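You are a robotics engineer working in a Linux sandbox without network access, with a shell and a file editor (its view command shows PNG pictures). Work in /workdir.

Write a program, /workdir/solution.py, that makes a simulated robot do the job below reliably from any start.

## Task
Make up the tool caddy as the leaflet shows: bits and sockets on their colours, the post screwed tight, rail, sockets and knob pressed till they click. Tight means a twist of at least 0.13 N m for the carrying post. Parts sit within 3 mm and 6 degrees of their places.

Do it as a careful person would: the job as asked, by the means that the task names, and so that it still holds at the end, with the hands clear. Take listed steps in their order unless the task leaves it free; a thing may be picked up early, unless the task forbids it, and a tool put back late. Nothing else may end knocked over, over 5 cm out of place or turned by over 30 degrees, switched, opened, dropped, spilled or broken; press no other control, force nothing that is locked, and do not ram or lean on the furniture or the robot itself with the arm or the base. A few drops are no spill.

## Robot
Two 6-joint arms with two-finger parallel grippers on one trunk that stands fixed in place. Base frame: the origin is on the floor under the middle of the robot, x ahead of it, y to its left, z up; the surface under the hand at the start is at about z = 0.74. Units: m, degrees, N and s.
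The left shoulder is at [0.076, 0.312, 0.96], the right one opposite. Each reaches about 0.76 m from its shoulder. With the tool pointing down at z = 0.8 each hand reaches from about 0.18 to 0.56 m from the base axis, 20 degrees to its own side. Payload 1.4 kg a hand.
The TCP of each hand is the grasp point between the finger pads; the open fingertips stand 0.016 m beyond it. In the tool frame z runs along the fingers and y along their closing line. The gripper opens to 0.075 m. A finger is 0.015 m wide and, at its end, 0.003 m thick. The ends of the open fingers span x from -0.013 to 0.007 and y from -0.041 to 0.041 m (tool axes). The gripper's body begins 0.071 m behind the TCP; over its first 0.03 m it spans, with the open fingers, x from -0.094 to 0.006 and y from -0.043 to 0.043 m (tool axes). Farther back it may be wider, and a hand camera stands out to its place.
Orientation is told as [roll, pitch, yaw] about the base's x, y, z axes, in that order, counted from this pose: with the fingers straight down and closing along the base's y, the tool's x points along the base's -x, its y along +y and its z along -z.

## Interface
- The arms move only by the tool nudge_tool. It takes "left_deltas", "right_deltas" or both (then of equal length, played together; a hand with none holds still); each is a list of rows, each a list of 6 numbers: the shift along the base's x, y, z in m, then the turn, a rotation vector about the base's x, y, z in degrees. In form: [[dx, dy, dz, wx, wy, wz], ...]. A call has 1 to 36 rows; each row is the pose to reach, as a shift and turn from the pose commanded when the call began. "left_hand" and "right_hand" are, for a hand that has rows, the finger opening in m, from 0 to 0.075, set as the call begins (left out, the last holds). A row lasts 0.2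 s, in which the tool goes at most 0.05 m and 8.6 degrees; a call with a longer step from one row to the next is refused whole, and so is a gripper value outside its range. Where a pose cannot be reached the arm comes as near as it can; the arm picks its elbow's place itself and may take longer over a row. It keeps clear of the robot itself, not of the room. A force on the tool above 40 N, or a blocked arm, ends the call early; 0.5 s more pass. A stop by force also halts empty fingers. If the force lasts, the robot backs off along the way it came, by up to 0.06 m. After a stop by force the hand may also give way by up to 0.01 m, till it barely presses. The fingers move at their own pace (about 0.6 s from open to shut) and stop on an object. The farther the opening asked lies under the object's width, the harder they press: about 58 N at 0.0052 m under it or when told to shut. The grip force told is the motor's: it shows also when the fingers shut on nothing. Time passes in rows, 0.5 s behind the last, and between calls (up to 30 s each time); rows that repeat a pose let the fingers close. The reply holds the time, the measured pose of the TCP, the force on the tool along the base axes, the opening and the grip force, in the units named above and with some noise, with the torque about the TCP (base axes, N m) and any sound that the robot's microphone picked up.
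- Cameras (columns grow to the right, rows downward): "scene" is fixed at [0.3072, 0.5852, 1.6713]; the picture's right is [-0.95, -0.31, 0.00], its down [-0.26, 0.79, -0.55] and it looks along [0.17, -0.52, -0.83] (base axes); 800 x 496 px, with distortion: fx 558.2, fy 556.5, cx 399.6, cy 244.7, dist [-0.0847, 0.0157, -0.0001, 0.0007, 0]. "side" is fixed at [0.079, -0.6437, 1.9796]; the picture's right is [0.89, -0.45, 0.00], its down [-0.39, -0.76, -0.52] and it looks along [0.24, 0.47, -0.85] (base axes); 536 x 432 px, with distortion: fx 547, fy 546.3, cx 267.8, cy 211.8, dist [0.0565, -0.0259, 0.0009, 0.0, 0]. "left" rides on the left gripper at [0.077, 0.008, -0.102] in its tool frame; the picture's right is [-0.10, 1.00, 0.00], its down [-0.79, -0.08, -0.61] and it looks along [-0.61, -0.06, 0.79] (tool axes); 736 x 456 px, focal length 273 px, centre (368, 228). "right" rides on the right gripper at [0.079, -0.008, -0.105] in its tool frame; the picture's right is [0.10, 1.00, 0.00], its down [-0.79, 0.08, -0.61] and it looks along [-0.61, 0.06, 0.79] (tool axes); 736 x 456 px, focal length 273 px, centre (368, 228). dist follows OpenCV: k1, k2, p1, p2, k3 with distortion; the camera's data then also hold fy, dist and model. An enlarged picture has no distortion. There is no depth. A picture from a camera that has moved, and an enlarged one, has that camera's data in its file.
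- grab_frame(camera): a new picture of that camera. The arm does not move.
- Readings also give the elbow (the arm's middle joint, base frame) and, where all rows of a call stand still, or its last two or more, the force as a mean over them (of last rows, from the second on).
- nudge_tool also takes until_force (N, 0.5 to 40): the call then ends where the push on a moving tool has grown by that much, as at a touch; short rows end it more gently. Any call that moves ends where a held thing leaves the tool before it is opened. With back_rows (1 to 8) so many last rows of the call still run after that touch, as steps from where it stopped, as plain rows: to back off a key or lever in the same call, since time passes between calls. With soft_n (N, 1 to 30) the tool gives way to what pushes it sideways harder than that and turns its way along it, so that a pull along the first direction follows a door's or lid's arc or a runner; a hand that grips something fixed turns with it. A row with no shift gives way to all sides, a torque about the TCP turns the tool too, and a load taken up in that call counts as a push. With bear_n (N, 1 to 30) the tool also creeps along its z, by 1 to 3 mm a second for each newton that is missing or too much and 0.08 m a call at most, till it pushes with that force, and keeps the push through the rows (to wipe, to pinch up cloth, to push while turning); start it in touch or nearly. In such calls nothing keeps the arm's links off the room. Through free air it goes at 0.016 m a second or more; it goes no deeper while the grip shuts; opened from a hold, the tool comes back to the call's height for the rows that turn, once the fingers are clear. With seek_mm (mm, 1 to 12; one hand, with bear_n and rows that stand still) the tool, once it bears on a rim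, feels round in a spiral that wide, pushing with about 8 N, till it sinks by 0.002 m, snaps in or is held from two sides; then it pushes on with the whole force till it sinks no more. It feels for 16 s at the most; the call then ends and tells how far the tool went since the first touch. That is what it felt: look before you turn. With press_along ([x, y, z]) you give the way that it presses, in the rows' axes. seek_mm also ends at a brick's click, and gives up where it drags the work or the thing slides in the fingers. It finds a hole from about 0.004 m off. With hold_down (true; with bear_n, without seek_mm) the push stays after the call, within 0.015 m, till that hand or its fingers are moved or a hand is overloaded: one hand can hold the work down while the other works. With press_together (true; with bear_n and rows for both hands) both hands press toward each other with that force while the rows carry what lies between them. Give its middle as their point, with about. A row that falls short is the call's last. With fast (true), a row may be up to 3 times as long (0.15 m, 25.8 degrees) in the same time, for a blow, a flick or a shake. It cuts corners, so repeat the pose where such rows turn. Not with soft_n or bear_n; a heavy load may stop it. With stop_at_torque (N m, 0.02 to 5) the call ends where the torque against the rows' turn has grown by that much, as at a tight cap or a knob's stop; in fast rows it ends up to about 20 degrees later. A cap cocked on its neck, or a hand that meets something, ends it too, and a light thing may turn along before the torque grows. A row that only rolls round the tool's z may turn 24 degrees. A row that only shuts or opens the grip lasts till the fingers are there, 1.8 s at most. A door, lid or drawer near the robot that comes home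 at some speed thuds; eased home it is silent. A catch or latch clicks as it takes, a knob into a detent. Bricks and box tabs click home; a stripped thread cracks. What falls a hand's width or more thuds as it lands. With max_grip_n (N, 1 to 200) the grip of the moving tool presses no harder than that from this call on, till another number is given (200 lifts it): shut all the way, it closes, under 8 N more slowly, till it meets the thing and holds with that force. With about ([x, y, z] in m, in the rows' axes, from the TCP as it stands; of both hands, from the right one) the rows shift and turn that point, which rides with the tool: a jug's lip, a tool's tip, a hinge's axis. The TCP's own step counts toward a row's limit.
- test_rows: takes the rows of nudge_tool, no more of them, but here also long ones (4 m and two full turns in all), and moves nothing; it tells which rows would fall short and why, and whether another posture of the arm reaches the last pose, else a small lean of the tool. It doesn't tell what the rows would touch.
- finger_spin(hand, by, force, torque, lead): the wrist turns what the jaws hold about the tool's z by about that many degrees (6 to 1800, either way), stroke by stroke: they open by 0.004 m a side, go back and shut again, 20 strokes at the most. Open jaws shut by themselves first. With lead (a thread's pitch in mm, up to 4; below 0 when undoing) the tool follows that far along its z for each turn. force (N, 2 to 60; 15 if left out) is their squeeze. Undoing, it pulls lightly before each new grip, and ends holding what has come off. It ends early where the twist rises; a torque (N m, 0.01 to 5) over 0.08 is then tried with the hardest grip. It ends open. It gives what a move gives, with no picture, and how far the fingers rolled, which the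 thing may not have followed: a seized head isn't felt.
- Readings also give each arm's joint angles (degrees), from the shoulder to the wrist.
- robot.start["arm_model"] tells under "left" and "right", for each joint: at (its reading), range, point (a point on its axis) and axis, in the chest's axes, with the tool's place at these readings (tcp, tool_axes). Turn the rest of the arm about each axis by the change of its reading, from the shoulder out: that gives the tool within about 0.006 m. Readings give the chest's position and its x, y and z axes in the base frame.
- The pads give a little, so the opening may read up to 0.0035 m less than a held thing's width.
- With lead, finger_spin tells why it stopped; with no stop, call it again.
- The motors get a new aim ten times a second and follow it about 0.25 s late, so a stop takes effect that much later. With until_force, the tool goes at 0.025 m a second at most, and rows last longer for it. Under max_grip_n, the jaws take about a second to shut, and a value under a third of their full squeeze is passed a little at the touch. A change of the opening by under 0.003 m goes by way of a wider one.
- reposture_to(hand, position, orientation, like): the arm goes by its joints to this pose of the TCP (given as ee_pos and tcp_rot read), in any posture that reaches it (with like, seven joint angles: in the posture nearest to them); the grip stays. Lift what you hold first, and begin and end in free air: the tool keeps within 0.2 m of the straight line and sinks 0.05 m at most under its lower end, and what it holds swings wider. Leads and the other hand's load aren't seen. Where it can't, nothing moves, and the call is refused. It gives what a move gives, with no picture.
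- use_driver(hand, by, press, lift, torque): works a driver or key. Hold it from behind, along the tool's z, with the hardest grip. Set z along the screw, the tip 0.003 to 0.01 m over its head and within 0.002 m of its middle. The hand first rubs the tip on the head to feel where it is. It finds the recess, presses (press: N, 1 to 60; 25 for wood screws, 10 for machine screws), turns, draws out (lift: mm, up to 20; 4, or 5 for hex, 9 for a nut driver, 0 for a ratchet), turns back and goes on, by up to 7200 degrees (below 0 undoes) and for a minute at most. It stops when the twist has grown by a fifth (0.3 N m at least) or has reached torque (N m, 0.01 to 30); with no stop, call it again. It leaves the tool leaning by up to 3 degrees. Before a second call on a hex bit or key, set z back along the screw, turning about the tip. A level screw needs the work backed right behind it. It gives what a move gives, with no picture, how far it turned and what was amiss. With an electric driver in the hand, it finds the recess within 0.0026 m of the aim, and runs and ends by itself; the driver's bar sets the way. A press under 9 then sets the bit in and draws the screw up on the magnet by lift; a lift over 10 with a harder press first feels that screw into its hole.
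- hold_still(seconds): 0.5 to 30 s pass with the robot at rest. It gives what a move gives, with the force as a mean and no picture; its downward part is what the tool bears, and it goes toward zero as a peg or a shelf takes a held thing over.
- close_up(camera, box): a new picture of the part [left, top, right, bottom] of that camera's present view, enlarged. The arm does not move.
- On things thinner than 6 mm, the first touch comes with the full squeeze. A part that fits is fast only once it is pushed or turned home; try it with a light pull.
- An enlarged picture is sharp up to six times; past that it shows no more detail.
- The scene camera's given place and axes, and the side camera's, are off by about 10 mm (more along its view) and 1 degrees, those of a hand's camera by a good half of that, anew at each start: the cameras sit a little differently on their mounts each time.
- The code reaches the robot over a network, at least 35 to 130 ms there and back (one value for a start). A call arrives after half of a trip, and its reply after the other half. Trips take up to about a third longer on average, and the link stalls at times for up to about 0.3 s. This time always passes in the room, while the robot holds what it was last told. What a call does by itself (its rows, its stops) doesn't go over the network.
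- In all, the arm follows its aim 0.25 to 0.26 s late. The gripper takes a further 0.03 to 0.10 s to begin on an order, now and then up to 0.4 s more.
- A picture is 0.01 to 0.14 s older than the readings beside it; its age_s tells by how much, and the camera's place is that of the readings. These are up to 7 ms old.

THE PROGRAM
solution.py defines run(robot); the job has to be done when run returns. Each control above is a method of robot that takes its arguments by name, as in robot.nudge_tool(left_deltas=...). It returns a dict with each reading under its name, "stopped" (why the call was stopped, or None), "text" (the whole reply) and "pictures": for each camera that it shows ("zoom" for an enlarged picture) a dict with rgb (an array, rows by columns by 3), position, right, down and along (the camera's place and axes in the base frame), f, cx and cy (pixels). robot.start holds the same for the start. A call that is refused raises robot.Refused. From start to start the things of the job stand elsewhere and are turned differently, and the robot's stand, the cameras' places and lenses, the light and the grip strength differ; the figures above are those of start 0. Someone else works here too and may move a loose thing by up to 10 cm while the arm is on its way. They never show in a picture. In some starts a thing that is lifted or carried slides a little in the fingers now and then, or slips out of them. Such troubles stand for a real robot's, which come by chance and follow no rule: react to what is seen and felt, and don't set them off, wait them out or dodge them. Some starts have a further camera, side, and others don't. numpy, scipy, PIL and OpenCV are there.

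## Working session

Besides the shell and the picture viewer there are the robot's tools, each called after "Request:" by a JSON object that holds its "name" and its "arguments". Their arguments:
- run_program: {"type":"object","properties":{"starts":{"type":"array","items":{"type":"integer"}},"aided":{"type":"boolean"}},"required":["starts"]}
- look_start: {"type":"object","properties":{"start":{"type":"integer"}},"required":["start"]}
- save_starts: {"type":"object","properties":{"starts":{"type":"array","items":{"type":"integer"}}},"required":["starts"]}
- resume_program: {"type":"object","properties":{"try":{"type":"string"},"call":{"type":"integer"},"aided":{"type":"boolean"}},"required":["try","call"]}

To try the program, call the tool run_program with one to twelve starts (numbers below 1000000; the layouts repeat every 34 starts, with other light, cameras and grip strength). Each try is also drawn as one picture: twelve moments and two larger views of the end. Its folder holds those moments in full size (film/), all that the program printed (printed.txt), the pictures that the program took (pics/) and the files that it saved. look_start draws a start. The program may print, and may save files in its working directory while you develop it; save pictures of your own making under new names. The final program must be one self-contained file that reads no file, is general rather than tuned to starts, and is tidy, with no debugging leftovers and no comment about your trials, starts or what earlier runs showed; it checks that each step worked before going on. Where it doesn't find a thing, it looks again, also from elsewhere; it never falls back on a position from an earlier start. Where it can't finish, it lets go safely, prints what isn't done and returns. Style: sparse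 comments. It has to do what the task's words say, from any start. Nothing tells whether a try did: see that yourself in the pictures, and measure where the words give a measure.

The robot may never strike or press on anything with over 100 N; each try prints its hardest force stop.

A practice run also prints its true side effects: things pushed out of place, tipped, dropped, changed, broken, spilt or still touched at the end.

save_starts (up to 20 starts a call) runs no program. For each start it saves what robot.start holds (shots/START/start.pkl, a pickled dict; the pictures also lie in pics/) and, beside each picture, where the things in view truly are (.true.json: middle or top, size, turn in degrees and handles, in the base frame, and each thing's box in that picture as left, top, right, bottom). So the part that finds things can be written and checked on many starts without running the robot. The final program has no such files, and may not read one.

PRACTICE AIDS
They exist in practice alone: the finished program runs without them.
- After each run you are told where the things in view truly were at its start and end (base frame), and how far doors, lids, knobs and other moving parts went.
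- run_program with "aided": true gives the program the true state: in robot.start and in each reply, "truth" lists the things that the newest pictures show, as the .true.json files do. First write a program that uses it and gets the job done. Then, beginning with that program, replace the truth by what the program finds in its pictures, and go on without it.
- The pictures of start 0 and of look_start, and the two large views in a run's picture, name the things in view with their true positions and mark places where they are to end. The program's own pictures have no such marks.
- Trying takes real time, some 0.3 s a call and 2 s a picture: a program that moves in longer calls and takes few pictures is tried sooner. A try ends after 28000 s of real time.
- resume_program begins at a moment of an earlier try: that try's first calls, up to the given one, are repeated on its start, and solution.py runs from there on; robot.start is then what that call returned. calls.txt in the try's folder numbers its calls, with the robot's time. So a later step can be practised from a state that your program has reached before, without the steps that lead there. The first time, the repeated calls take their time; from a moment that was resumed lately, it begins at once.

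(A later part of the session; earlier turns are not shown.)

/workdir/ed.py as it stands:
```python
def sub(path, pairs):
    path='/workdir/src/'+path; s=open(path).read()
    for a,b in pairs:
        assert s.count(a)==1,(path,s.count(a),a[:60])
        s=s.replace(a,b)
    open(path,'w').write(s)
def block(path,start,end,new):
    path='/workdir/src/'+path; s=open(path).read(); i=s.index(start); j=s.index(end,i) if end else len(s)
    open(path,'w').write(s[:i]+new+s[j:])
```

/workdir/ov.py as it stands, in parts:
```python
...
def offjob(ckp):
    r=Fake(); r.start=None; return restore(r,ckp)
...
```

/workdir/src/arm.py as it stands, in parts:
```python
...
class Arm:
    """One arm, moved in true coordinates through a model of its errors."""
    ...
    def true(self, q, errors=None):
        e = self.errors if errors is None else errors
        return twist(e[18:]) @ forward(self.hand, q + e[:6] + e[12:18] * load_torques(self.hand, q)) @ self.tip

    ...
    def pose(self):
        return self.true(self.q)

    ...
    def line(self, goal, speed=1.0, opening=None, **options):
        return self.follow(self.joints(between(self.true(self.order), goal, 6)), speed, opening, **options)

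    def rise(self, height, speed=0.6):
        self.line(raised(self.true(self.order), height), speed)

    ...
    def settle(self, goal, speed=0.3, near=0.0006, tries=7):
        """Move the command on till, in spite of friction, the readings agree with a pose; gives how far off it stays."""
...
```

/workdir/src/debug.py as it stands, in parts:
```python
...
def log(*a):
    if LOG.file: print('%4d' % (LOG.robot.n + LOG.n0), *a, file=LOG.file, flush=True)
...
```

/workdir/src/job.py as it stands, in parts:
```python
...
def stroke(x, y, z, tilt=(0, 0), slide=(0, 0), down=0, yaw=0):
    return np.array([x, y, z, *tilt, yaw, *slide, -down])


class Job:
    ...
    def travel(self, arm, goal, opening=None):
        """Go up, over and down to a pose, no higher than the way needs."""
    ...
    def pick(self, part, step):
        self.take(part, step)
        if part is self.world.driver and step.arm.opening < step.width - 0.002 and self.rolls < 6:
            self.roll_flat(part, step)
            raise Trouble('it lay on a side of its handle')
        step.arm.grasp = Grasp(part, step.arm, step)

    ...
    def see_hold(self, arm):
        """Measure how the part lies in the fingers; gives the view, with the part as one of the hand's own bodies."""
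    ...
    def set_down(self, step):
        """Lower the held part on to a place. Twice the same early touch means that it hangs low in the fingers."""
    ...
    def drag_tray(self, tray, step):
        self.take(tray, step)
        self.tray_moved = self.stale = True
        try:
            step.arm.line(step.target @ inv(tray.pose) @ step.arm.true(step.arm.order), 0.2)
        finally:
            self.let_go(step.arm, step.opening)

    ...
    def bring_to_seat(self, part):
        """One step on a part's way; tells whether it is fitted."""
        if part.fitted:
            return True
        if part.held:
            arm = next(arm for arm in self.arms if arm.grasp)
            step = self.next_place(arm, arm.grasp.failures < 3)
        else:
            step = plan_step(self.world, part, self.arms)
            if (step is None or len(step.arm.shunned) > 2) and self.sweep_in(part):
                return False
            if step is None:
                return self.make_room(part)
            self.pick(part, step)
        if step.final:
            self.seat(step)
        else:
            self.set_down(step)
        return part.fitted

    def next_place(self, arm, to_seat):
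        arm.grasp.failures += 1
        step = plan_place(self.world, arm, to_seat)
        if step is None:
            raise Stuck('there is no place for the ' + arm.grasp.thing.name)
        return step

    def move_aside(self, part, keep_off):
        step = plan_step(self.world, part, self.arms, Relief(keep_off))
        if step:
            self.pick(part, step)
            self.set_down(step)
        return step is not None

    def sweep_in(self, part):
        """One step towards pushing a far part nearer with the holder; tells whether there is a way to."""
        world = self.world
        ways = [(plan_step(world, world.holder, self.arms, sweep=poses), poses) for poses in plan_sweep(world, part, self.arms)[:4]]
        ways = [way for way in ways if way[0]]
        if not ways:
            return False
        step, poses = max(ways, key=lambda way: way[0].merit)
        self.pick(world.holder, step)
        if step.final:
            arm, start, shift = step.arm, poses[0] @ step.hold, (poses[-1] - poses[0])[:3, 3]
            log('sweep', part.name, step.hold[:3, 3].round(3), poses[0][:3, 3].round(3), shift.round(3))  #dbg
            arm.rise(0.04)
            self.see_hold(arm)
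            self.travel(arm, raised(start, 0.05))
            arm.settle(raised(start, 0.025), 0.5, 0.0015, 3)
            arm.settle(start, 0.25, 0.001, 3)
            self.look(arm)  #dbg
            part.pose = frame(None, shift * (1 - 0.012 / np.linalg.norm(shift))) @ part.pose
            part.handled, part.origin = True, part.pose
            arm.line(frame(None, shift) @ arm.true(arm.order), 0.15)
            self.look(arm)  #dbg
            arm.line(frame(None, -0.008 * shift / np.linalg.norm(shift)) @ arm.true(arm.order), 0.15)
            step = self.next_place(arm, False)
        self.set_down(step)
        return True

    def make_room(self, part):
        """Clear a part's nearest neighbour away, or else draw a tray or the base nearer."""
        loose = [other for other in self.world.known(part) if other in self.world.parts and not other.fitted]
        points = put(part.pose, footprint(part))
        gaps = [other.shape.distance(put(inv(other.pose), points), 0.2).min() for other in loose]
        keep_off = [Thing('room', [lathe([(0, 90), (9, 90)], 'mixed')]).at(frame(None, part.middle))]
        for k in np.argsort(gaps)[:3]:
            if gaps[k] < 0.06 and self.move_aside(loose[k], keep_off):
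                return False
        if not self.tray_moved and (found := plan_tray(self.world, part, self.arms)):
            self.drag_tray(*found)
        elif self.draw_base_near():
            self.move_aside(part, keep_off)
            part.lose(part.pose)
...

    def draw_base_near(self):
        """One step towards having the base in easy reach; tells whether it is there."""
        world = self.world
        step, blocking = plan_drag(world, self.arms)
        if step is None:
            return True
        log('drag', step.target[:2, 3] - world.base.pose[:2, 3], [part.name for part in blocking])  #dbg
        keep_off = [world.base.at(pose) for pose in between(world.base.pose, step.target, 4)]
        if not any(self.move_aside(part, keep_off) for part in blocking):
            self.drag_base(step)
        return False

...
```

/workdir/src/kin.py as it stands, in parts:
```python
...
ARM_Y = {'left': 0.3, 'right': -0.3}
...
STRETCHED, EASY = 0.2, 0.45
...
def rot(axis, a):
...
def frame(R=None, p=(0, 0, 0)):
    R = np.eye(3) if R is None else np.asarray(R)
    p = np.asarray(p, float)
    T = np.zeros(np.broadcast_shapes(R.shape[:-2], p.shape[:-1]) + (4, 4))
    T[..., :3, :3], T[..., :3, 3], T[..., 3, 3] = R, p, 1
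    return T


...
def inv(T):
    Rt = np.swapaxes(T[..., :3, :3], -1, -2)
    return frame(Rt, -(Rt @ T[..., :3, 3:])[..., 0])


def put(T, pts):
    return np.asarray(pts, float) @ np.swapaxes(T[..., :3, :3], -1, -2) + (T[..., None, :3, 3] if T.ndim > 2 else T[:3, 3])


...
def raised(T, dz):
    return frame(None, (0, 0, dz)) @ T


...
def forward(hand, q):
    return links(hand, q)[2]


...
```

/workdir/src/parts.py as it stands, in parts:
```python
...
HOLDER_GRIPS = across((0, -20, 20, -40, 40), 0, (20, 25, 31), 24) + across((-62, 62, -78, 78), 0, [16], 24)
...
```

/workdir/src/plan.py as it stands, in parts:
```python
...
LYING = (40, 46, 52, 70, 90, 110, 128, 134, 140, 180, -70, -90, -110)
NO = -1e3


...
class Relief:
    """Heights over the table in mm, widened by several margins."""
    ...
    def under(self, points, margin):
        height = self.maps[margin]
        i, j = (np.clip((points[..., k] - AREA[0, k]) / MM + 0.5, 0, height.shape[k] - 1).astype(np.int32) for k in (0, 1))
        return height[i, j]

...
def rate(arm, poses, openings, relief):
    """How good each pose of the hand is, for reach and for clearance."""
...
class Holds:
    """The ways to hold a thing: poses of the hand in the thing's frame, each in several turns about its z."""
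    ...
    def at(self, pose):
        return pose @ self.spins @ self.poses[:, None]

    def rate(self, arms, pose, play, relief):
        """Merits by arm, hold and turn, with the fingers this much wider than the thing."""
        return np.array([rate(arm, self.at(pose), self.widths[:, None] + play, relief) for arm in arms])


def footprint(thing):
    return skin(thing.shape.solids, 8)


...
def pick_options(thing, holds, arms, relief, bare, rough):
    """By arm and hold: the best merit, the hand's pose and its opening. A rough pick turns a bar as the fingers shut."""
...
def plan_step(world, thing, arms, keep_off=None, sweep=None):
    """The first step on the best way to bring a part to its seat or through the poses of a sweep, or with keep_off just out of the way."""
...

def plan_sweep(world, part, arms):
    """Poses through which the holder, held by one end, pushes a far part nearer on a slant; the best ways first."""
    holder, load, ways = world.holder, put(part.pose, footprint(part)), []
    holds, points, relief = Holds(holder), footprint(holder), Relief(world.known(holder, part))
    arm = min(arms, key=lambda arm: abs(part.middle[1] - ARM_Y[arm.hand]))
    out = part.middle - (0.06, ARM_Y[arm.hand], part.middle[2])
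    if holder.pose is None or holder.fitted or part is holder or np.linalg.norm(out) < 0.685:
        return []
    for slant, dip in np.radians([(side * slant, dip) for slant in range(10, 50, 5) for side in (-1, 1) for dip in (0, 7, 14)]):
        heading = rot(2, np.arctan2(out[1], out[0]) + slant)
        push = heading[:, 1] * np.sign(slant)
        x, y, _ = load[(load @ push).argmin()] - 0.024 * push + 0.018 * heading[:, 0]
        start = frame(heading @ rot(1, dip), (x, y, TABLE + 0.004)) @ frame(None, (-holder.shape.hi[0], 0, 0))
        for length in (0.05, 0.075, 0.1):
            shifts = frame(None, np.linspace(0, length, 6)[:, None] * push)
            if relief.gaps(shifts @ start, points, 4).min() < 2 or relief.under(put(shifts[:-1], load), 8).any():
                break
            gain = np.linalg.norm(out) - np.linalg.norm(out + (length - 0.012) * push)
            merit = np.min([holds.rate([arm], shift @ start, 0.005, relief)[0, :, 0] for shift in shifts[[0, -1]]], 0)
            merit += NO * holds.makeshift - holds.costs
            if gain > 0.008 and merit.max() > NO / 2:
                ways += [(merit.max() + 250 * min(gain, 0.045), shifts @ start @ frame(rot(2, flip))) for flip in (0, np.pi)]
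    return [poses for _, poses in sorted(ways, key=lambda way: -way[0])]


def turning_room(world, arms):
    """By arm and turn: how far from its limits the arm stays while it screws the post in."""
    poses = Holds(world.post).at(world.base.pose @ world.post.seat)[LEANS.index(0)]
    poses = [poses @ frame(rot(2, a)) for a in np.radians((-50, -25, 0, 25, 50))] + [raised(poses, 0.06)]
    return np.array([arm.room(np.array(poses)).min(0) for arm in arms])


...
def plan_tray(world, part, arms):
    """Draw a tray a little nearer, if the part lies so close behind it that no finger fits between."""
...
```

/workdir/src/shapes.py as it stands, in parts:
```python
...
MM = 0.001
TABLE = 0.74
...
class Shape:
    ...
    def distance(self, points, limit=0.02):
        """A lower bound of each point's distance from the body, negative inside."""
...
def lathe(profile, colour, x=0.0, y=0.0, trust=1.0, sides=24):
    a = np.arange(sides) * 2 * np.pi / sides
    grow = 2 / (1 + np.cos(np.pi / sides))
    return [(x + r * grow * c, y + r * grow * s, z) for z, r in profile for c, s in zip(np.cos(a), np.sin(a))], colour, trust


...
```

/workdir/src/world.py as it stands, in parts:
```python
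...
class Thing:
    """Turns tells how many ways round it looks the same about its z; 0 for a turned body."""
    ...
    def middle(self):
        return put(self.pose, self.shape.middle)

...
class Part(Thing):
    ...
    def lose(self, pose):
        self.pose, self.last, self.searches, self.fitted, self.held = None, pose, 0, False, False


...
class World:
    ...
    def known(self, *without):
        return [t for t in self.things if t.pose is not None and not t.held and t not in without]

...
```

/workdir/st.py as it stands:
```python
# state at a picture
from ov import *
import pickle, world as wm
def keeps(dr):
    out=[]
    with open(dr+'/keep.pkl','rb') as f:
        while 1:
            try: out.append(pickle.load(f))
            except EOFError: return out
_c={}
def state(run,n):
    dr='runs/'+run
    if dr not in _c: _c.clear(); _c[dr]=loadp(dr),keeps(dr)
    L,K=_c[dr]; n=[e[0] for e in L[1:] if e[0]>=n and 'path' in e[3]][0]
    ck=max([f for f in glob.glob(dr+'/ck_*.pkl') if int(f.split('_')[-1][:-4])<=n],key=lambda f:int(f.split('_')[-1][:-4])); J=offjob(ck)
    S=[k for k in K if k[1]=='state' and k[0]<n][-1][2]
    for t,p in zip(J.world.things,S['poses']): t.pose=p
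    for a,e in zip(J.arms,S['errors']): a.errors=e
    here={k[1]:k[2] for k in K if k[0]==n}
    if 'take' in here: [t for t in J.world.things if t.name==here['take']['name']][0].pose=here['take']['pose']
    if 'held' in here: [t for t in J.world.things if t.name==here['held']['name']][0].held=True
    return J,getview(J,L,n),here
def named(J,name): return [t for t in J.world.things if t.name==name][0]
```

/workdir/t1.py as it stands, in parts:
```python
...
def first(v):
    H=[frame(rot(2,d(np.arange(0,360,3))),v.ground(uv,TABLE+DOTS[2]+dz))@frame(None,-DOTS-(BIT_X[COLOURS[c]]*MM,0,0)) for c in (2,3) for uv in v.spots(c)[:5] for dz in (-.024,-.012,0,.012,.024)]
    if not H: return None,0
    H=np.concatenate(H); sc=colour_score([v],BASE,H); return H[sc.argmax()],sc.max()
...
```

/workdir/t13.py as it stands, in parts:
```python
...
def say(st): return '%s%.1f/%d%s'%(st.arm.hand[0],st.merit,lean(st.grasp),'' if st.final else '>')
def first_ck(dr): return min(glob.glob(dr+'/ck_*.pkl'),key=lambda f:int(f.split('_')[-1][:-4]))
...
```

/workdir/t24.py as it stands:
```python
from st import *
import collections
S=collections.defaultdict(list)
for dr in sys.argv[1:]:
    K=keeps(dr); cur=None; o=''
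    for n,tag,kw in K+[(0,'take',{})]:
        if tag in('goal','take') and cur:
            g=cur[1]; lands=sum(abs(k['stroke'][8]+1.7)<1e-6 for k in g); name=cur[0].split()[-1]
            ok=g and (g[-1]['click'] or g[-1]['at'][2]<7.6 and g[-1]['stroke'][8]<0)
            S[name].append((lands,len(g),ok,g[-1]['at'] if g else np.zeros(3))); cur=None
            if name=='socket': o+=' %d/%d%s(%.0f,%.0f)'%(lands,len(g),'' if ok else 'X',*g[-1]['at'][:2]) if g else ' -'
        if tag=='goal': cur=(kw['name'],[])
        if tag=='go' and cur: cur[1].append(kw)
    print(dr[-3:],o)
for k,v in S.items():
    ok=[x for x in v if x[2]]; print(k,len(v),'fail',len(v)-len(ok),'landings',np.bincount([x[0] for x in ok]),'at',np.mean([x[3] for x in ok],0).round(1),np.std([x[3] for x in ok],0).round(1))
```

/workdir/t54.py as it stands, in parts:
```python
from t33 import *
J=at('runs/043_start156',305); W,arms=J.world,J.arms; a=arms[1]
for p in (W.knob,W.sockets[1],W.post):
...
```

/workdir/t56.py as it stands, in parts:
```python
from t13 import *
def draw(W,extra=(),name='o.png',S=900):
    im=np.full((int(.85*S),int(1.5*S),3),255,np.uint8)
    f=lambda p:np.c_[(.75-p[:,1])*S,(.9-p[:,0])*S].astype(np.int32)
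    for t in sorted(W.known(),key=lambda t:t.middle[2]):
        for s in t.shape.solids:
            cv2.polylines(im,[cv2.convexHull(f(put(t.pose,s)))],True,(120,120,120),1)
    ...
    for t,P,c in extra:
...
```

Request:
{"name": "run_program", "arguments": {"starts": [116,156], "aided": true}}

```text
start 116: the program ran to its end; ended at 362 s after 210 calls; force stops 0; side effects: none; picture: runs/044_start116/film.png
truly, at the start (base frame, m): caddy base middle [0.518, -0.072, 0.757], turned -90.0 degrees; bit holder middle [0.539, 0.228, 0.754], turned 96.0 degrees; red ringed bit middle [0.446, 0.172, 0.769], turned -87.0 degrees; orange ringed bit middle [0.489, 0.21, 0.769], turned -87.0 degrees; yellow ringed bit middle [0.44, 0.28, 0.769], turned -87.0 degrees; green ringed bit middle [0.487, 0.246, 0.769], turned -87.0 degrees; blue ringed bit middle [0.491, 0.174, 0.769], turned -87.0 degrees; purple ringed bit middle [0.442, 0.244, 0.769], turned -87.0 degrees; white ringed bit middle [0.485, 0.282, 0.769], turned -87.0 degrees; black ringed bit middle [0.444, 0.208, 0.769], turned -87.0 degrees; pocket level middle [0.615, 0.284, 0.755], turned 63.0 degrees; bit driver middle [0.518, -0.421, 0.757], turned -90.0 degrees; socket rail middle [0.518, -0.269, 0.753], turned 0.0 degrees; red ringed socket middle [0.362, -0.114, 0.754], turned 160.0 degrees; orange ringed socket middle [0.797, -0.309, 0.754], turned -142.0 degrees; yellow ringed socket middle [0.647, -0.179, 0.754], turned -151.0 degrees
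truly, at the end (base frame, m): caddy base middle [0.518, -0.072, 0.757], turned -90.0 degrees; bit holder middle [0.373, 0.017, 0.75], turned 90.0 degrees; red ringed bit middle [0.446, 0.172, 0.769], turned -87.0 degrees; orange ringed bit middle [0.489, 0.21, 0.769], turned -87.0 degrees; yellow ringed bit middle [0.44, 0.28, 0.769], turned -87.0 degrees; green ringed bit middle [0.487, 0.246, 0.769], turned -87.0 degrees; blue ringed bit middle [0.491, 0.174, 0.769], turned -87.0 degrees; purple ringed bit middle [0.442, 0.244, 0.769], turned -87.0 degrees; white ringed bit middle [0.485, 0.282, 0.769], turned -87.0 degrees; black ringed bit middle [0.444, 0.208, 0.769], turned -87.0 degrees; pocket level middle [0.615, 0.284, 0.755], turned 63.0 degrees; bit driver middle [0.518, -0.421, 0.757], turned -90.0 degrees; socket rail middle [0.518, -0.269, 0.753], turned 0.0 degrees; red ringed socket middle [0.362, -0.114, 0.754], turned 160.0 degrees; orange ringed socket middle [0.761, -0.251, 0.754], turned -131.0 degrees; yellow ringed socket middle [0.647, -0.179, 0.754], turned -151.0 degrees

start 156: the program ran to its end; ended at 274 s after 151 calls; force stops 0; side effects: none; picture: runs/044_start156/film.png
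truly, at the start (base frame, m): caddy base middle [0.518, -0.072, 0.757], turned -90.0 degrees; bit holder middle [0.557, 0.231, 0.754], turned -99.0 degrees; red ringed bit middle [0.437, 0.206, 0.769], turned -99.0 degrees; orange ringed bit middle [0.487, 0.235, 0.769], turned -99.0 degrees; yellow ringed bit middle [0.454, 0.313, 0.769], turned -99.0 degrees; green ringed bit middle [0.493, 0.27, 0.769], turned -99.0 degrees; blue ringed bit middle [0.482, 0.199, 0.769], turned -99.0 degrees; purple ringed bit middle [0.448, 0.277, 0.769], turned -99.0 degrees; white ringed bit middle [0.498, 0.306, 0.769], turned -99.0 degrees; black ringed bit middle [0.443, 0.242, 0.769], turned -99.0 degrees; pocket level middle [0.669, -0.119, 0.751], turned -50.0 degrees; bit driver middle [0.288, -0.296, 0.753], turned 15.0 degrees; socket rail middle [0.518, -0.269, 0.753], turned 0.0 degrees; red ringed socket middle [0.434, -0.444, 0.758], turned -144.0 degrees; orange ringed socket middle [0.325, -0.496, 0.754], turned -47.0 degrees; yellow ringed socket middle [0.543, -0.432, 0.758], turned -88.0 degrees
truly, at the end (base frame, m): caddy base middle [0.518, -0.072, 0.757], turned -90.0 degrees; bit holder middle [0.349, 0.001, 0.75], turned 90.0 degrees; red ringed bit middle [0.437, 0.206, 0.769], turned -99.0 degrees; orange ringed bit middle [0.487, 0.235, 0.769], turned -99.0 degrees; yellow ringed bit middle [0.454, 0.313, 0.769], turned -99.0 degrees; green ringed bit middle [0.493, 0.27, 0.769], turned -99.0 degrees; blue ringed bit middle [0.482, 0.199, 0.769], turned -99.0 degrees; purple ringed bit middle [0.448, 0.277, 0.769], turned -99.0 degrees; white ringed bit middle [0.498, 0.306, 0.769], turned -99.0 degrees; black ringed bit middle [0.443, 0.242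, 0.769], turned -99.0 degrees; pocket level middle [0.669, -0.119, 0.751], turned -50.0 degrees; bit driver middle [0.288, -0.296, 0.753], turned 15.0 degrees; socket rail middle [0.518, -0.269, 0.753], turned 0.0 degrees; red ringed socket middle [0.434, -0.444, 0.758], turned -144.0 degrees; orange ringed socket middle [0.325, -0.496, 0.754], turned -47.0 degrees; yellow ringed socket middle [0.543, -0.432, 0.758], turned -88.0 degrees
knob: it has slid in the fingers
```

```bash
cd /workdir; for s in 116 156; do echo == $s; grep -v "settle\|^.*found\|tray\|leaflet" runs/044_start$s/dbg.txt | tail -n +8 | cut -c1-170 | head -70; done
```

```text
== 116
  63 == survey t=81 cpu=49 MB=260
  63 REACH orange socket 0.730
  63 take holder left -25.8 staging tilt 8 [0.528 0.236 0.745]
  66    sight 0.69 [ 0.  -1.  -0.4  0.  -0.2 -0.4]
  76    grip 23.7 of 24.0 [ 0.6  0.2  1.  -0.1  0.1 -0. ]
  80    held 0.95 254 [ 1.   0.2 -0.3 -0.   0.5 -0.2]
  80    tip -0.4
  82    go [-0. -0. -4. -1.] [ 0.2  1.1  1.4  0.1 -0.1 -0. ] 
  85 REACH orange socket 0.730
  85 take holder right -13.2 final tilt 47 [0.359 0.06  0.74 ]
  88    sight 0.62 [ 0.7  1.5  2.5  0.  -0.8  0.3]
  96    grip 23.9 of 24.0 [-1.4 -0.6 -0.4  0.2 -0.4 -0. ]
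  96 sweep orange socket [-0.078  0.     0.016] [ 0.729 -0.242  0.756] [-0.017 -0.047  0.   ]
  98    held first 0.76
  98    held 0.87 76 [ -4.2   0.6 -10.8  -0.1   6.9  -0.2]
  98    tip 0.9
 113    held 0.85 76 [-0.2  0.   0.4 -0.1 -0.2 -0. ]
 113    tip 0.9
 116    go [-0. -0. -4. -1.] [ 2.9 -0.6  1.8 -0.4 -0.9  0.3] 
 119 REACH orange socket 0.718
 119 take knob right -6.3 staging tilt 42 [ 0.694 -0.325  0.739]
 123    sight 0.87 [ 0.4  1.7 -1.7 -0.  -0.   0. ]
 132    grip 36.2 of 38.0 [ 1.4  1.4  2.6 -0.1 -0.3 -0.2]
 136    held 0.83 118 [ 0.8  0.4  0.5 -0.2  1.2  0. ]
 136    tip 1.4
 139    go [-0. -0. -4. -1.] [-0.6 -0.1 -1.3 -0.  -0.1 -0.1] 
 142 REACH orange socket 0.718
 142 take holder right -5.2 final tilt 47 [0.361 0.023 0.74 ]
 146    sight 0.79 [ 0.2 -1.6  2.1  0.1 -0.7  0.2]
 151    grip 23.8 of 24.0 [ 0.5 -0.1 -0.4  0.3 -0.2 -0. ]
 151 sweep orange socket [-0.04  0.    0.02] [ 0.712 -0.382  0.756] [-0.016  0.073  0.   ]
 153    held first 0.80
 153    held 0.80 158 [-0.3 -0.1 -0.5 -0.1  0.3  0.2]
 153    tip 0.7
 170    held first 0.80
 170    held 0.81 159 [ 0.1  0.2  0.1 -0.  -0.2  0. ]
 170    tip 0.9
 173    go [-0.1 -0.  -4.  -1. ] [ 0.1 -0.6  0.1  0.1 -0.3  0.2] 
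 176 REACH orange socket 0.705
 176 take holder right -15.0 final tilt 48 [0.363 0.023 0.742]
 178    sight 0.73 [-0.7 -0.9  0.7 -0.   0.2  0. ]
 185    grip 23.7 of 24.0 [-0.1 -0.2 -0.2  0.2 -0.3  0.1]
 185 sweep orange socket [-0.062  0.     0.016] [ 0.705 -0.326  0.767] [-0.015  0.048  0.   ]
 187    held first 0.76
 187    held 0.76 132 [ 0.  -0.3 -0.7 -0.1 -0.  -0. ]
 187    tip 0.6
 202    held first 0.75
 202    held 0.75 132 [-0.1  0.  -0.  -0.   0.  -0. ]
 206    go [-0. -0. -4. -1.] [ 0.3 -0.  -0.5  0.1 -0.2 -0.1] 
 209 REACH orange socket 0.696
 209 == orange socket t=356 cpu=119 MB=260
== 156
  63 == survey t=80 cpu=47 MB=271
  63 REACH knob 0.707
  63 take holder left -8.2 staging tilt 1 [0.547 0.231 0.743]
  66    sight 0.81 [ 0.2  1.1 -0.   0.  -0.3 -0.5]
  73    grip 23.6 of 24.0 [-0.7 -0.2  0.8 -0.2 -0.1 -0. ]
  78    held 0.92 261 [ 0.1  0.7  0.6 -0.  -0.2 -0. ]
  78    tip -0.7
  80    go [-0. -0. -4. -1.] [-1.1  1.6  1.2  0.5  0.  -0.3] 
  83 REACH knob 0.707
  83 take holder right -5.2 final tilt 47 [ 0.338 -0.     0.74 ]
  87    sight 0.79 [-0.9  1.   1.   0.1 -0.2  0.2]
  92    grip 23.6 of 24.0 [ 0.6 -0.6 -0.1  0.1  0.3  0.3]
  92 sweep knob [-0.04  0.    0.02] [ 0.696 -0.44   0.756] [-0.01   0.074  0.   ]
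  94    held first 0.79
  94    held 0.79 182 [ 0.4 -0.1 -0.5 -0.1  0.1  0.1]
  94    tip -0.1
 111    held first 0.77
 111    held 0.79 182 [ 0.3 -0.1  0.  -0.1 -0.1 -0.1]
 111    tip -0.2
 113    go [-0. -0. -4. -1.] [ 2.8 -0.9  1.4 -0.4 -0.9  0.1] 
 116 REACH knob 0.693
 116 take holder right -4.8 final tilt 47 [0.342 0.002 0.74 ]
 118    sight 0.81 [-0.5  1.8  0.9  0.1 -0.1  0.3]
 123    grip 23.1 of 24.0 [-1.1 -0.1 -0.2  0.1 -0.1  0.1]
 123 sweep knob [-0.02   0.     0.031] [ 0.691 -0.384  0.756] [-0.011  0.049  0.   ]
 125    held 0.83 246 [-0.2  0.3 -0.2  0.1  0.1 -0.2]
 125    tip 0.2
 141    held first 0.35
 141    held 0.88 250 [  3.6  -0.1   3.7   0.1 -11.9  -0.1]
 141    tip 0.1
 141 TROUBLE knob it has slid in the fingers
 145    held 0.91 250 [-0.1  0.  -0.   0.   0.  -0. ]
 145    tip 0.1
 147    go [-0. -0. -4. -1.] [-0.1  0.5  0.9 -0.1 -0.3 -0. ] 
 150 REACH knob 0.685
 150 == knob t=269 cpu=116 MB=271
```

```bash
cd /workdir && cat > t59.py <<'E'
from t56 import *
ims=[]
for dr,name in (('runs/044_start116','orange socket'),('runs/044_start156','knob')):
    ck=max(glob.glob(dr+'/ck_*.pkl'),key=lambda f:int(f.split('_')[-1][:-4])); J=offjob(ck); W,arms=J.world,J.arms
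    p=[t for t in W.parts if t.name==name][0]; print(p.pose.round(3),[a.stretch for a in arms],W.leaflet.pose[:2,3])
    holds=Holds(p); relief,bare=Relief(W.known()),Relief(W.known(p))
    m=pick_options(p,holds,arms,relief,bare,False)[0]; print([(int(i),round(float(m[1,i]),1)) for i in np.flatnonzero(m[1]>-500)])
    m=pick_options(p,holds,arms,Relief([p]),Relief([]),False)[0]; print([(int(i),round(float(m[1,i]),1)) for i in np.flatnonzero(m[1]>-500)])
    s=plan_step(W,p,arms,Relief([])); print(s and say(s)); ims.append(draw(W,S=520))
cv2.imwrite('o.png',np.hstack(ims))
E
python3 t59.py; tail -5 runs/044_start156/dbg.txt
```

```text
[[ 1.    -0.     0.     0.753]
 [ 0.     1.     0.001 -0.237]
 [-0.    -0.001  1.     0.74 ]
 [ 0.     0.     0.     1.   ]] [0.2, 0.2] [0.718 0.   ]
[]
[(35, -2.7), (36, -2.5), (37, -3.0), (41, -2.7), (42, -2.5), (43, -3.0), (47, -3.5), (48, -3.3), (49, -5.0)]
None
[[ 1.     0.     0.002  0.744]
 [ 0.     1.    -0.001 -0.289]
 [-0.002  0.001  1.     0.743]
 [ 0.     0.     0.     1.   ]] [0.2, 0.2] [ 0.8006 -0.132 ]
[]
[(24, -1.9), (25, -1.9), (26, -3.0), (30, -2.7), (31, -1.9), (32, -3.0), (36, -2.7), (37, -2.7), (38, -5.0)]
None
 145    tip 0.1
 146    settle 1 [-0.4  0.3  0.5] lead [-0.1  0.3 -0.2]
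 147    go [-0. -0. -4. -1.] [-0.1  0.5  0.9 -0.1 -0.3 -0. ] 
 150 REACH knob 0.685
 150 == knob t=269 cpu=116 MB=271
```

View /workdir/o.png

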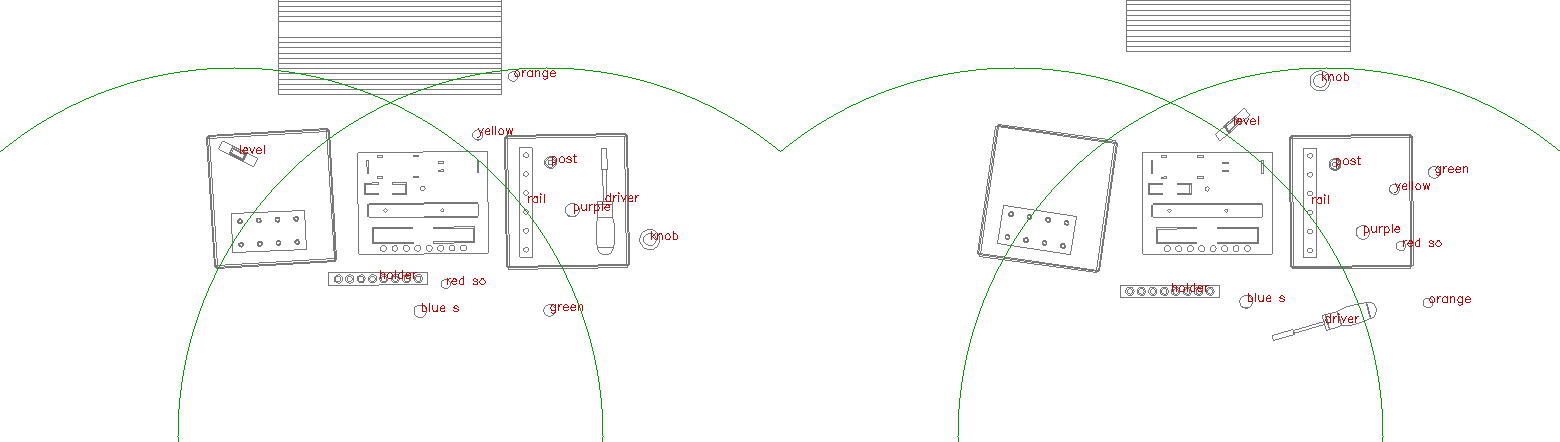

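```bash
cd /workdir && cat > e6.py <<'E'
from ed import *
block('plan.py','def plan_sweep(','def turning_room(','''def in_the_way(world, part, arms):
    """The loose parts that hinder a hand from getting at this one, the nearest first, with their distances."""
    points, holds = put(part.pose, footprint(part)), Holds(part)
    loose = [other for other in world.known(part) if other in world.parts and not other.fitted]
    gaps = [other.shape.distance(put(inv(other.pose), points), 0.25).min() for other in loose]

    def free(*without):
        return holds.rate(arms, part.pose, 0.008, Relief(world.known(part, *without))).max() > NO / 2

    for n, k in enumerate(np.argsort(gaps)[:8]):
        if gaps[k] < 0.06 and n < 3 or gaps[k] < 0.25 and free(loose[k]) and not free():
            yield loose[k], gaps[k]


def plan_sweep(world, part, arms):
    """Poses through which the holder, held by one end, pushes a far part nearer on a slant; the best ways first."""
    holder, load, ways = world.holder, put(part.pose, footprint(part)), []
    arm = min(arms, key=lambda arm: abs(part.middle[1] - ARM_Y[arm.hand]))
    out = part.middle - (0.06, ARM_Y[arm.hand], part.middle[2])
    if holder.pose is None or holder.fitted or part is holder or np.linalg.norm(out) < 0.66:
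        return []
    holds, picks, points, relief = Holds(holder), Holds(part), footprint(holder), Relief(world.known(holder, part))
    for slant, dip in np.radians([(side * slant, dip) for slant in range(10, 50, 5) for side in (-1, 1) for dip in (0, 7, 14)]):
        heading = rot(2, np.arctan2(out[1], out[0]) + slant)
        push = heading[:, 1] * np.sign(slant)
        x, y, _ = load[(load @ push).argmin()] - (holder.shape.hi[1] + RUN_UP) * push + 0.018 * heading[:, 0]
        start = frame(heading @ rot(1, dip), (x, y, TABLE + 0.004)) @ frame(None, (-holder.shape.hi[0], 0, 0))
        for length in (0.04, 0.065, 0.09, 0.115):
            shifts, moved = frame(None, np.linspace(0, length + RUN_UP, 8)[:, None] * push), length * push
            if relief.gaps(shifts @ start, points, 4).min() < 2 or relief.under(put(shifts, load), 4).any():
                break
            merit = np.min([holds.rate([arm], shift @ start, 0.005, relief)[0, :, 0] for shift in shifts[[0, -1]]], 0)
            merit, gain = (merit + NO * holds.makeshift - holds.costs).max(), np.linalg.norm(out) - np.linalg.norm(out + moved)
            if gain > 0.006 and merit > NO / 2:
                merit += 200 * min(gain, 0.045) + max(picks.rate([arm], frame(None, moved) @ part.pose, 0.016, relief).max(), -12)
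                ways += [(merit, shifts @ start @ frame(rot(2, flip))) for flip in (0, np.pi)]
    return [poses for _, poses in sorted(ways, key=lambda way: -way[0])]


''')
sub('plan.py',[("NO = -1e3\n","RUN_UP = 0.012\nNO = -1e3\n")])
block('job.py','    def sweep_in(','    def draw_base_near(','''    def sweep_in(self, part):
        """One step towards pushing a far part nearer with the holder; tells whether there is a way to."""
        world = self.world
        ways = [(plan_step(world, world.holder, self.arms, sweep=poses), poses) for poses in plan_sweep(world, part, self.arms)[:4]]
        ways = [way for way in ways if way[0]]
        if not ways:
            return False
        step, poses = max(ways, key=lambda way: way[0].merit)
        self.pick(world.holder, step)
        if step.final:
            arm, start, shift = step.arm, poses[0] @ step.hold, (poses[-1] - poses[0])[:3, 3]
            log('sweep', part.name, step.hold[:3, 3].round(3), poses[0][:3, 3].round(3), shift.round(3))  #dbg
            run_up = RUN_UP * shift / np.linalg.norm(shift)
            arm.rise(0.04)
            self.see_hold(arm)
            self.travel(arm, raised(start, 0.05))
            arm.settle(raised(start, 0.025), 0.5, 0.0015, 3)
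            arm.settle(start, 0.25, 0.001, 3)
            part.pose = part.origin = frame(None, shift - run_up) @ part.pose
            part.handled = True
            for move in (shift, -run_up):
                arm.line(frame(None, move) @ arm.true(arm.order), 0.15)
            step = self.next_place(arm, False)
        self.set_down(step)
        return True

    def make_room(self, part):
        """Clear a part's neighbour away, or else draw a tray, the part or the base nearer."""
        def circle(radius):
            return [Thing('room', [lathe([(0, radius / MM), (9, radius / MM)], 'mixed')]).at(frame(None, part.middle))]

        if any(self.move_aside(other, circle(max(0.09, gap + 0.05))) for other, gap in in_the_way(self.world, part, self.arms)):
            return
        if not self.tray_moved and (found := plan_tray(self.world, part, self.arms)):
            self.drag_tray(*found)
        elif not self.sweep_in(part) and self.draw_base_near():
            self.move_aside(part, circle(0.09))
            part.lose(part.pose)

''')
sub('job.py', [("""            if (step is None or len(step.arm.shunned) > 2) and self.sweep_in(part):
                return False
            if step is None:
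                return self.make_room(part)
""","""            if step is None:
                return self.make_room(part)
            if len(step.arm.shunned) > 2 and self.sweep_in(part):
                return False
""")])
E
python3 e6.py; cat > t58.py <<'E'
from t13 import *
import job as jm
def fake(self,path,opening=None,may_stop=False,**o):
    P=forward(self.hand,np.vstack([self.order,path])); assert np.linalg.norm(np.diff(P[:,:3,3],axis=0),axis=1).max()<(0.15 if o.get('fast') else 0.05)
    self.q=self.order=path[-1]; self.reply={'text':'','stopped':None}
Arm.play=fake
def take(self,thing,step): self.travel(step.arm,raised(step.grasp,.05),step.opening); step.arm.settle(step.grasp); print('  take',thing.name,say(step),step.hold[:3,3].round(3))
def seat(self,step):
    p=step.arm.grasp.thing; p.pose=step.target; p.fitted=True; p.held=False; step.arm.grasp=None
Job.take=take; Job.see_hold=lambda s,a:None; Job.look=lambda s,a:None; Job.seat=seat
for dr,name,dx,skip in (('032_start116','orange socket',.007,0),('032_start116','orange socket',.025,0),('032_start116','orange socket',.007,1),('032_start120','level',.03,0),('043_start156','knob',.01,0),('044_start156','knob',-.02,1)):
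    dr=glob.glob('runs/*'+dr[3:])[-1] if not os.path.exists('runs/'+dr) else 'runs/'+dr
    J=offjob(first_ck(dr)); W,arms=J.world,J.arms; t0=time.time()
    for a in arms: a.stretch=STRETCHED; a.shunned=[]; a.grasp=None; a.order=a.q; a.clicks=0
    J.rolls=0; J.tray_moved=False
    W.holder.grips=HOLDER_GRIPS; p=[t for t in W.parts if t.name==name][0]; p.pose=frame(None,(dx,0,0))@p.pose
    for t in W.parts[:W.parts.index(p)]*(1-skip): t.pose=W.base.pose@t.seat; t.fitted=True
    print(dr,name,dx,skip)
    for k in range(8):
        r=J.bring_to_seat(p)
        if r or p.pose is None: break
        print('     ',p.pose[:2,3].round(3))
    print(' ->',r,'%.0fs'%(time.time()-t0),flush=True)
E
python3 t58.py
```

```text
Traceback (most recent call last):
  File "/workdir/t58.py", line 12, in <module>
    dr=glob.glob('runs/*'+dr[3:])[-1] if not os.path.exists('runs/'+dr) else 'runs/'+dr
                                             ^^
NameError: name 'os' is not defined. Did you forget to import 'os'?
```

```bash
cd /workdir && sed -i '1a import os' t58.py && python3 t58.py
```

```text
runs/032_start116 orange socket 0.007 0
  take holder l-24.9/0> [0.   0.   0.02]
      [ 0.796 -0.299]
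  take holder r-12.5/47 [-0.078  0.     0.016]
      [ 0.757 -0.408]
  take orange socket r-12.4/57> [-0.012  0.     0.033]
      [ 0.455 -0.261]
  take orange socket r-1.9/0 [0.    0.    0.027]
 -> True 41s
runs/032_start116 orange socket 0.025 0
  take holder l-9.2/0> [0.   0.   0.02]
      [ 0.814 -0.299]
  take holder r-5.6/47 [-0.04  0.    0.02]
      [ 0.804 -0.261]
  take holder r-2.5/0> [0.   0.   0.02]
      [ 0.804 -0.261]
  take base r-0.6/0> [ 0.035 -0.062  0.034]Traceback (most recent call last):
  File "/workdir/t58.py", line 21, in <module>
    r=J.bring_to_seat(p)
  File "/workdir/src/job.py", line 573, in bring_to_seat
    return self.make_room(part)
           ~~~~~~~~~~~~~~^^^^^^
  File "/workdir/src/job.py", line 632, in make_room
    elif not self.sweep_in(part) and self.draw_base_near():
                                     ~~~~~~~~~~~~~~~~~~~^^
  File "/workdir/src/job.py", line 645, in draw_base_near
    self.drag_base(step)
    ~~~~~~~~~~~~~~^^^^^^
  File "/workdir/src/job.py", line 451, in drag_base
    self.sight_caddy(self.look(arm), np.zeros(3))
    ~~~~~~~~~~~~~~~~^^^^^^^^^^^^^^^^^^^^^^^^^^^^^
  File "/workdir/src/job.py", line 312, in sight_caddy
    world, was, found = self.world, self.world.base.pose, self.world.fit_base(view, about)
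                                                          ~~~~~~~~~~~~~~~~~~~^^^^^^^^^^^^^
  File "/workdir/src/world.py", line 186, in fit_base
    found = attempt(base.pose, 3)
  File "/workdir/src/world.py", line 180, in attempt
    return fit([view], base.shape, pose, [doubt, doubt, 1.2, 0.3, 0.3, doubt / 3], others, about, 200)
  File "/workdir/src/vision.py", line 230, in fit
    evidence = measure(views, shape, pose, pivot, spread * part, others, points)
  File "/workdir/src/vision.py", line 182, in measure
    local, uv, normal, scale, sides, trust = outline(view, shape, pose, others, count)
                                             ~~~~~~~^^^^^^^^^^^^^^^^^^^^^^^^^^^^^^^^^^
  File "/workdir/src/vision.py", line 121, in outline
    front = shape.planes[:, :3] @ put(inv(pose), view.eye) + shape.planes[:, 3] > 0
                                                 ^^^^^^^^
AttributeError: 'NoneType' object has no attribute 'eye'
```

```bash
cd /workdir && cat > e7.py <<'E'
from ed import *
sub('plan.py',[("(merit + NO * holds.makeshift - holds.costs).max()","(merit + NO * holds.makeshift - holds.costs / 5).max()"),
("""                ways += [(merit, shifts @ start @ frame(rot(2, flip))) for flip in (0, np.pi)]
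    return [poses for _, poses in sorted(ways, key=lambda way: -way[0])]
""","""                ways.append((merit, shifts @ start))
    for _, poses in sorted(ways, key=lambda way: -way[0])[:4]:
        steps = [plan_step(world, holder, arms, sweep=poses @ frame(rot(2, flip))) for flip in (0, np.pi)]
        if any(steps):
            return max(filter(None, steps), key=lambda step: step.merit), (poses[-1] - poses[0])[:3, 3]
    return None
"""),
("""np.linalg.norm(out) < 0.66:
        return []
""","""np.linalg.norm(out) < 0.66:
        return None
"""),
("""Poses through which the holder, held by one end, pushes a far part nearer on a slant; the best ways first.""",
 """How the holder, held by one end, can push a far part nearer on a slant: the holder's next step, and the stroke.""")])
block('job.py','''        world = self.world
        ways = [(plan_step(''','''            run_up =''','''        found = plan_sweep(self.world, part, self.arms)
        if found is None:
            return False
        step, shift = found
        self.pick(self.world.holder, step)
        if step.final:
            arm, start = step.arm, step.target @ step.hold
            log('sweep', part.name, step.hold[:3, 3].round(3), start[:3, 3].round(3), shift.round(3))  #dbg
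''')
E
python3 e7.py; sed -i 's/^Job.take=take;/Job.draw_base_near=lambda s:True; Job.take=take;/' t58.py; python3 t58.py
```

```text
runs/032_start116 orange socket 0.007 0
  take holder l-24.9/0> [0.   0.   0.02]
      [ 0.796 -0.299]
  take holder r-12.5/47 [-0.078  0.     0.016]
      [ 0.757 -0.408]
  take orange socket r-12.4/57> [-0.012  0.     0.033]
      [ 0.455 -0.261]
  take orange socket r-1.9/0 [0.    0.    0.027]
 -> True 25s
runs/032_start116 orange socket 0.025 0
  take holder l-25.2/0> [0.   0.   0.02]
      [ 0.814 -0.299]
  take holder r-12.8/47 [-0.078  0.     0.016]
      [ 0.785 -0.411]
  take holder r-12.4/47 [-0.078  0.     0.016]
      [ 0.762 -0.298]
  take orange socket r-11.8/57> [-0.012  0.     0.033]
      [ 0.455 -0.261]
  take orange socket r-1.9/0 [0.    0.    0.027]
 -> True 39s
runs/032_start116 orange socket 0.007 1
  take holder l-25.5/0> [0.   0.   0.02]
      [ 0.796 -0.299]
  take holder r-13.2/47 [-0.078  0.     0.016]
      [ 0.783 -0.337]
 -> None 29s
runs/032_start120 level 0.03 0
  take holder l-25.1/11> [0.   0.   0.02]
      [0.804 0.286]
  take holder l-12.9/47 [0.078 0.    0.016]
      [0.786 0.25 ]
 -> None 32s
runs/043_start156 knob 0.01 0
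  take holder l-24.3/0> [0.   0.   0.02]
      [ 0.774 -0.388]
  take holder r-13.0/47 [0.078 0.    0.016]
      [ 0.738 -0.279]
  take knob r-9.8/53> [-0.011  0.     0.03 ]
      [0.337 0.135]
  take knob r-1.8/29 [0.    0.    0.031]
 -> True 29s
runs/044_start156 knob -0.02 1
  take knob r-9.0/53> [-0.009  0.     0.028]
      [0.356 0.056]
  take knob r-1.8/29 [0.    0.    0.031]
 -> True 3s
```

```bash
cd /workdir && grep -n "TROUBLE" runs/043_start*/dbg.txt | sed 's/runs.043_start//; s/dbg.txt:[0-9]*://' | awk '{$2=""; print}' | sort | uniq -c | sort -k2,2 | cut -c1-110; python3 t24.py runs/043* 2>&1 | tail -30
```

```text
      1 145/  TROUBLE level it has shifted
      1 146/  TROUBLE purple socket it does not go in
      1 147/  TROUBLE blue socket it is not where it was
      1 147/  TROUBLE level it has shifted
      1 148/  TROUBLE driver it is not where it was
      1 151/  TROUBLE post it does not go in
      1 151/  TROUBLE yellow socket it slipped out of the fingers
      1 151/  TROUBLE yellow socket stopped in row 1 (right hand): the held thing left the tool; the commanded
      1 155/  TROUBLE purple socket it does not go in
      1 155/  TROUBLE yellow socket it slipped out of the fingers
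      1 156/  TROUBLE knob the fingers did not get round it
      1 157/  TROUBLE knob it is not where it was
      1 157/  TROUBLE knob the fingers did not get round it
      1 157/1069  black bit it does not go in
      1 157/1073  black bit it has slid in the fingers
      1 159/  TROUBLE black bit it does not go in
      1 164/  TROUBLE base it is not where it was
      1 164/  TROUBLE green socket it has slid in the fingers
      3 164/  TROUBLE green socket it does not go in
      1 164/1057  black bit it does not go in
      1 164/1088  black bit it does not go in
      1 164/1123  black bit it does not go in
      1 164/1160  black bit it does not go in
      1 164/1168  black bit it touches too early
      1 164/1235  black bit it is not where it was
145  3/17(-2,-0) 1/4(2,1) 2/22(-1,-1) 1/6(0,-1) 1/4(0,-0) 1/4(-1,1)
146  1/4(-4,2) 3/22(0,1) 2/11(1,1) 1/10(-1,0) 1/10(-2,-0) 4/33X(-0,-2) 1/4(0,-0)
147  2/13(0,1) 2/13(-0,-1) 1/5(0,0) 1/6(-0,-1) 1/5(3,1) 1/7(0,-0)
148  1/3(-2,1) 1/4(-2,-0) 1/5(1,-1) 2/15(2,1) 1/5(1,-0) 1/4(1,-0)
151  1/5(-0,0) 1/3(1,0)
154 
155  1/9(-0,1) 2/12(-0,1) 1/4(1,-0) 1/3(-1,-1) 1/5(1,-0) 4/29X(-1,-2) 1/5(-2,-0)
156 
157  1/8(0,-0) 3/18(-2,-0) 4/27(-1,2) 1/5(-2,-0) 2/14(-2,1) 1/5(0,-1)
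159  1/4(-3,-2) 1/6(-1,0) 1/5(0,-1) 1/5(3,-0) 1/5(-1,-1) 2/12(-1,1)
164  1/7(-1,-1) 1/5(-2,-1) 1/4(1,0) 4/33X(-5,2) 4/26X(2,-3) 4/36(-2,0) 1/3(1,-0) 1/7(-0,-0) 2/10(1,1)
177  1/4(-1,0) 1/4(-1,1) 3/22(-2,0) 1/4(2,1) 1/4(1,-1) 1/7(0,0)
level 11 fail 0 landings [ 0 11] at [-0.9  0.3 -0.3] [1.  0.7 0.8]
driver 13 fail 0 landings [ 0 13] at [ 0.2 -0.7  0.8] [1.2 0.6 1.1]
post 12 fail 1 landings [ 0 10  0  1] at [-0.6 -0.3  4.5] [0.7 0.8 0.3]
knob 10 fail 0 landings [ 0 10] at [ 0.2 -0.1 -1.2] [0.7 0.4 0.4]
rail 10 fail 0 landings [ 0 10] at [-0.3 -0.7 -0.9] [1.  0.7 0.6]
socket 61 fail 4 landings [ 0 42  9  4  2] at [-0.3  0.1 -0.9] [1.4 0.8 1.1]
holder 9 fail 0 landings [0 8 1] at [-0.6  0.3  0.4] [0.8 0.7 0.6]
bit 78 fail 5 landings [ 0 68  4  0  1] at [ 0.2 -0.2  0.1] [1.  0.9 0.9]
```

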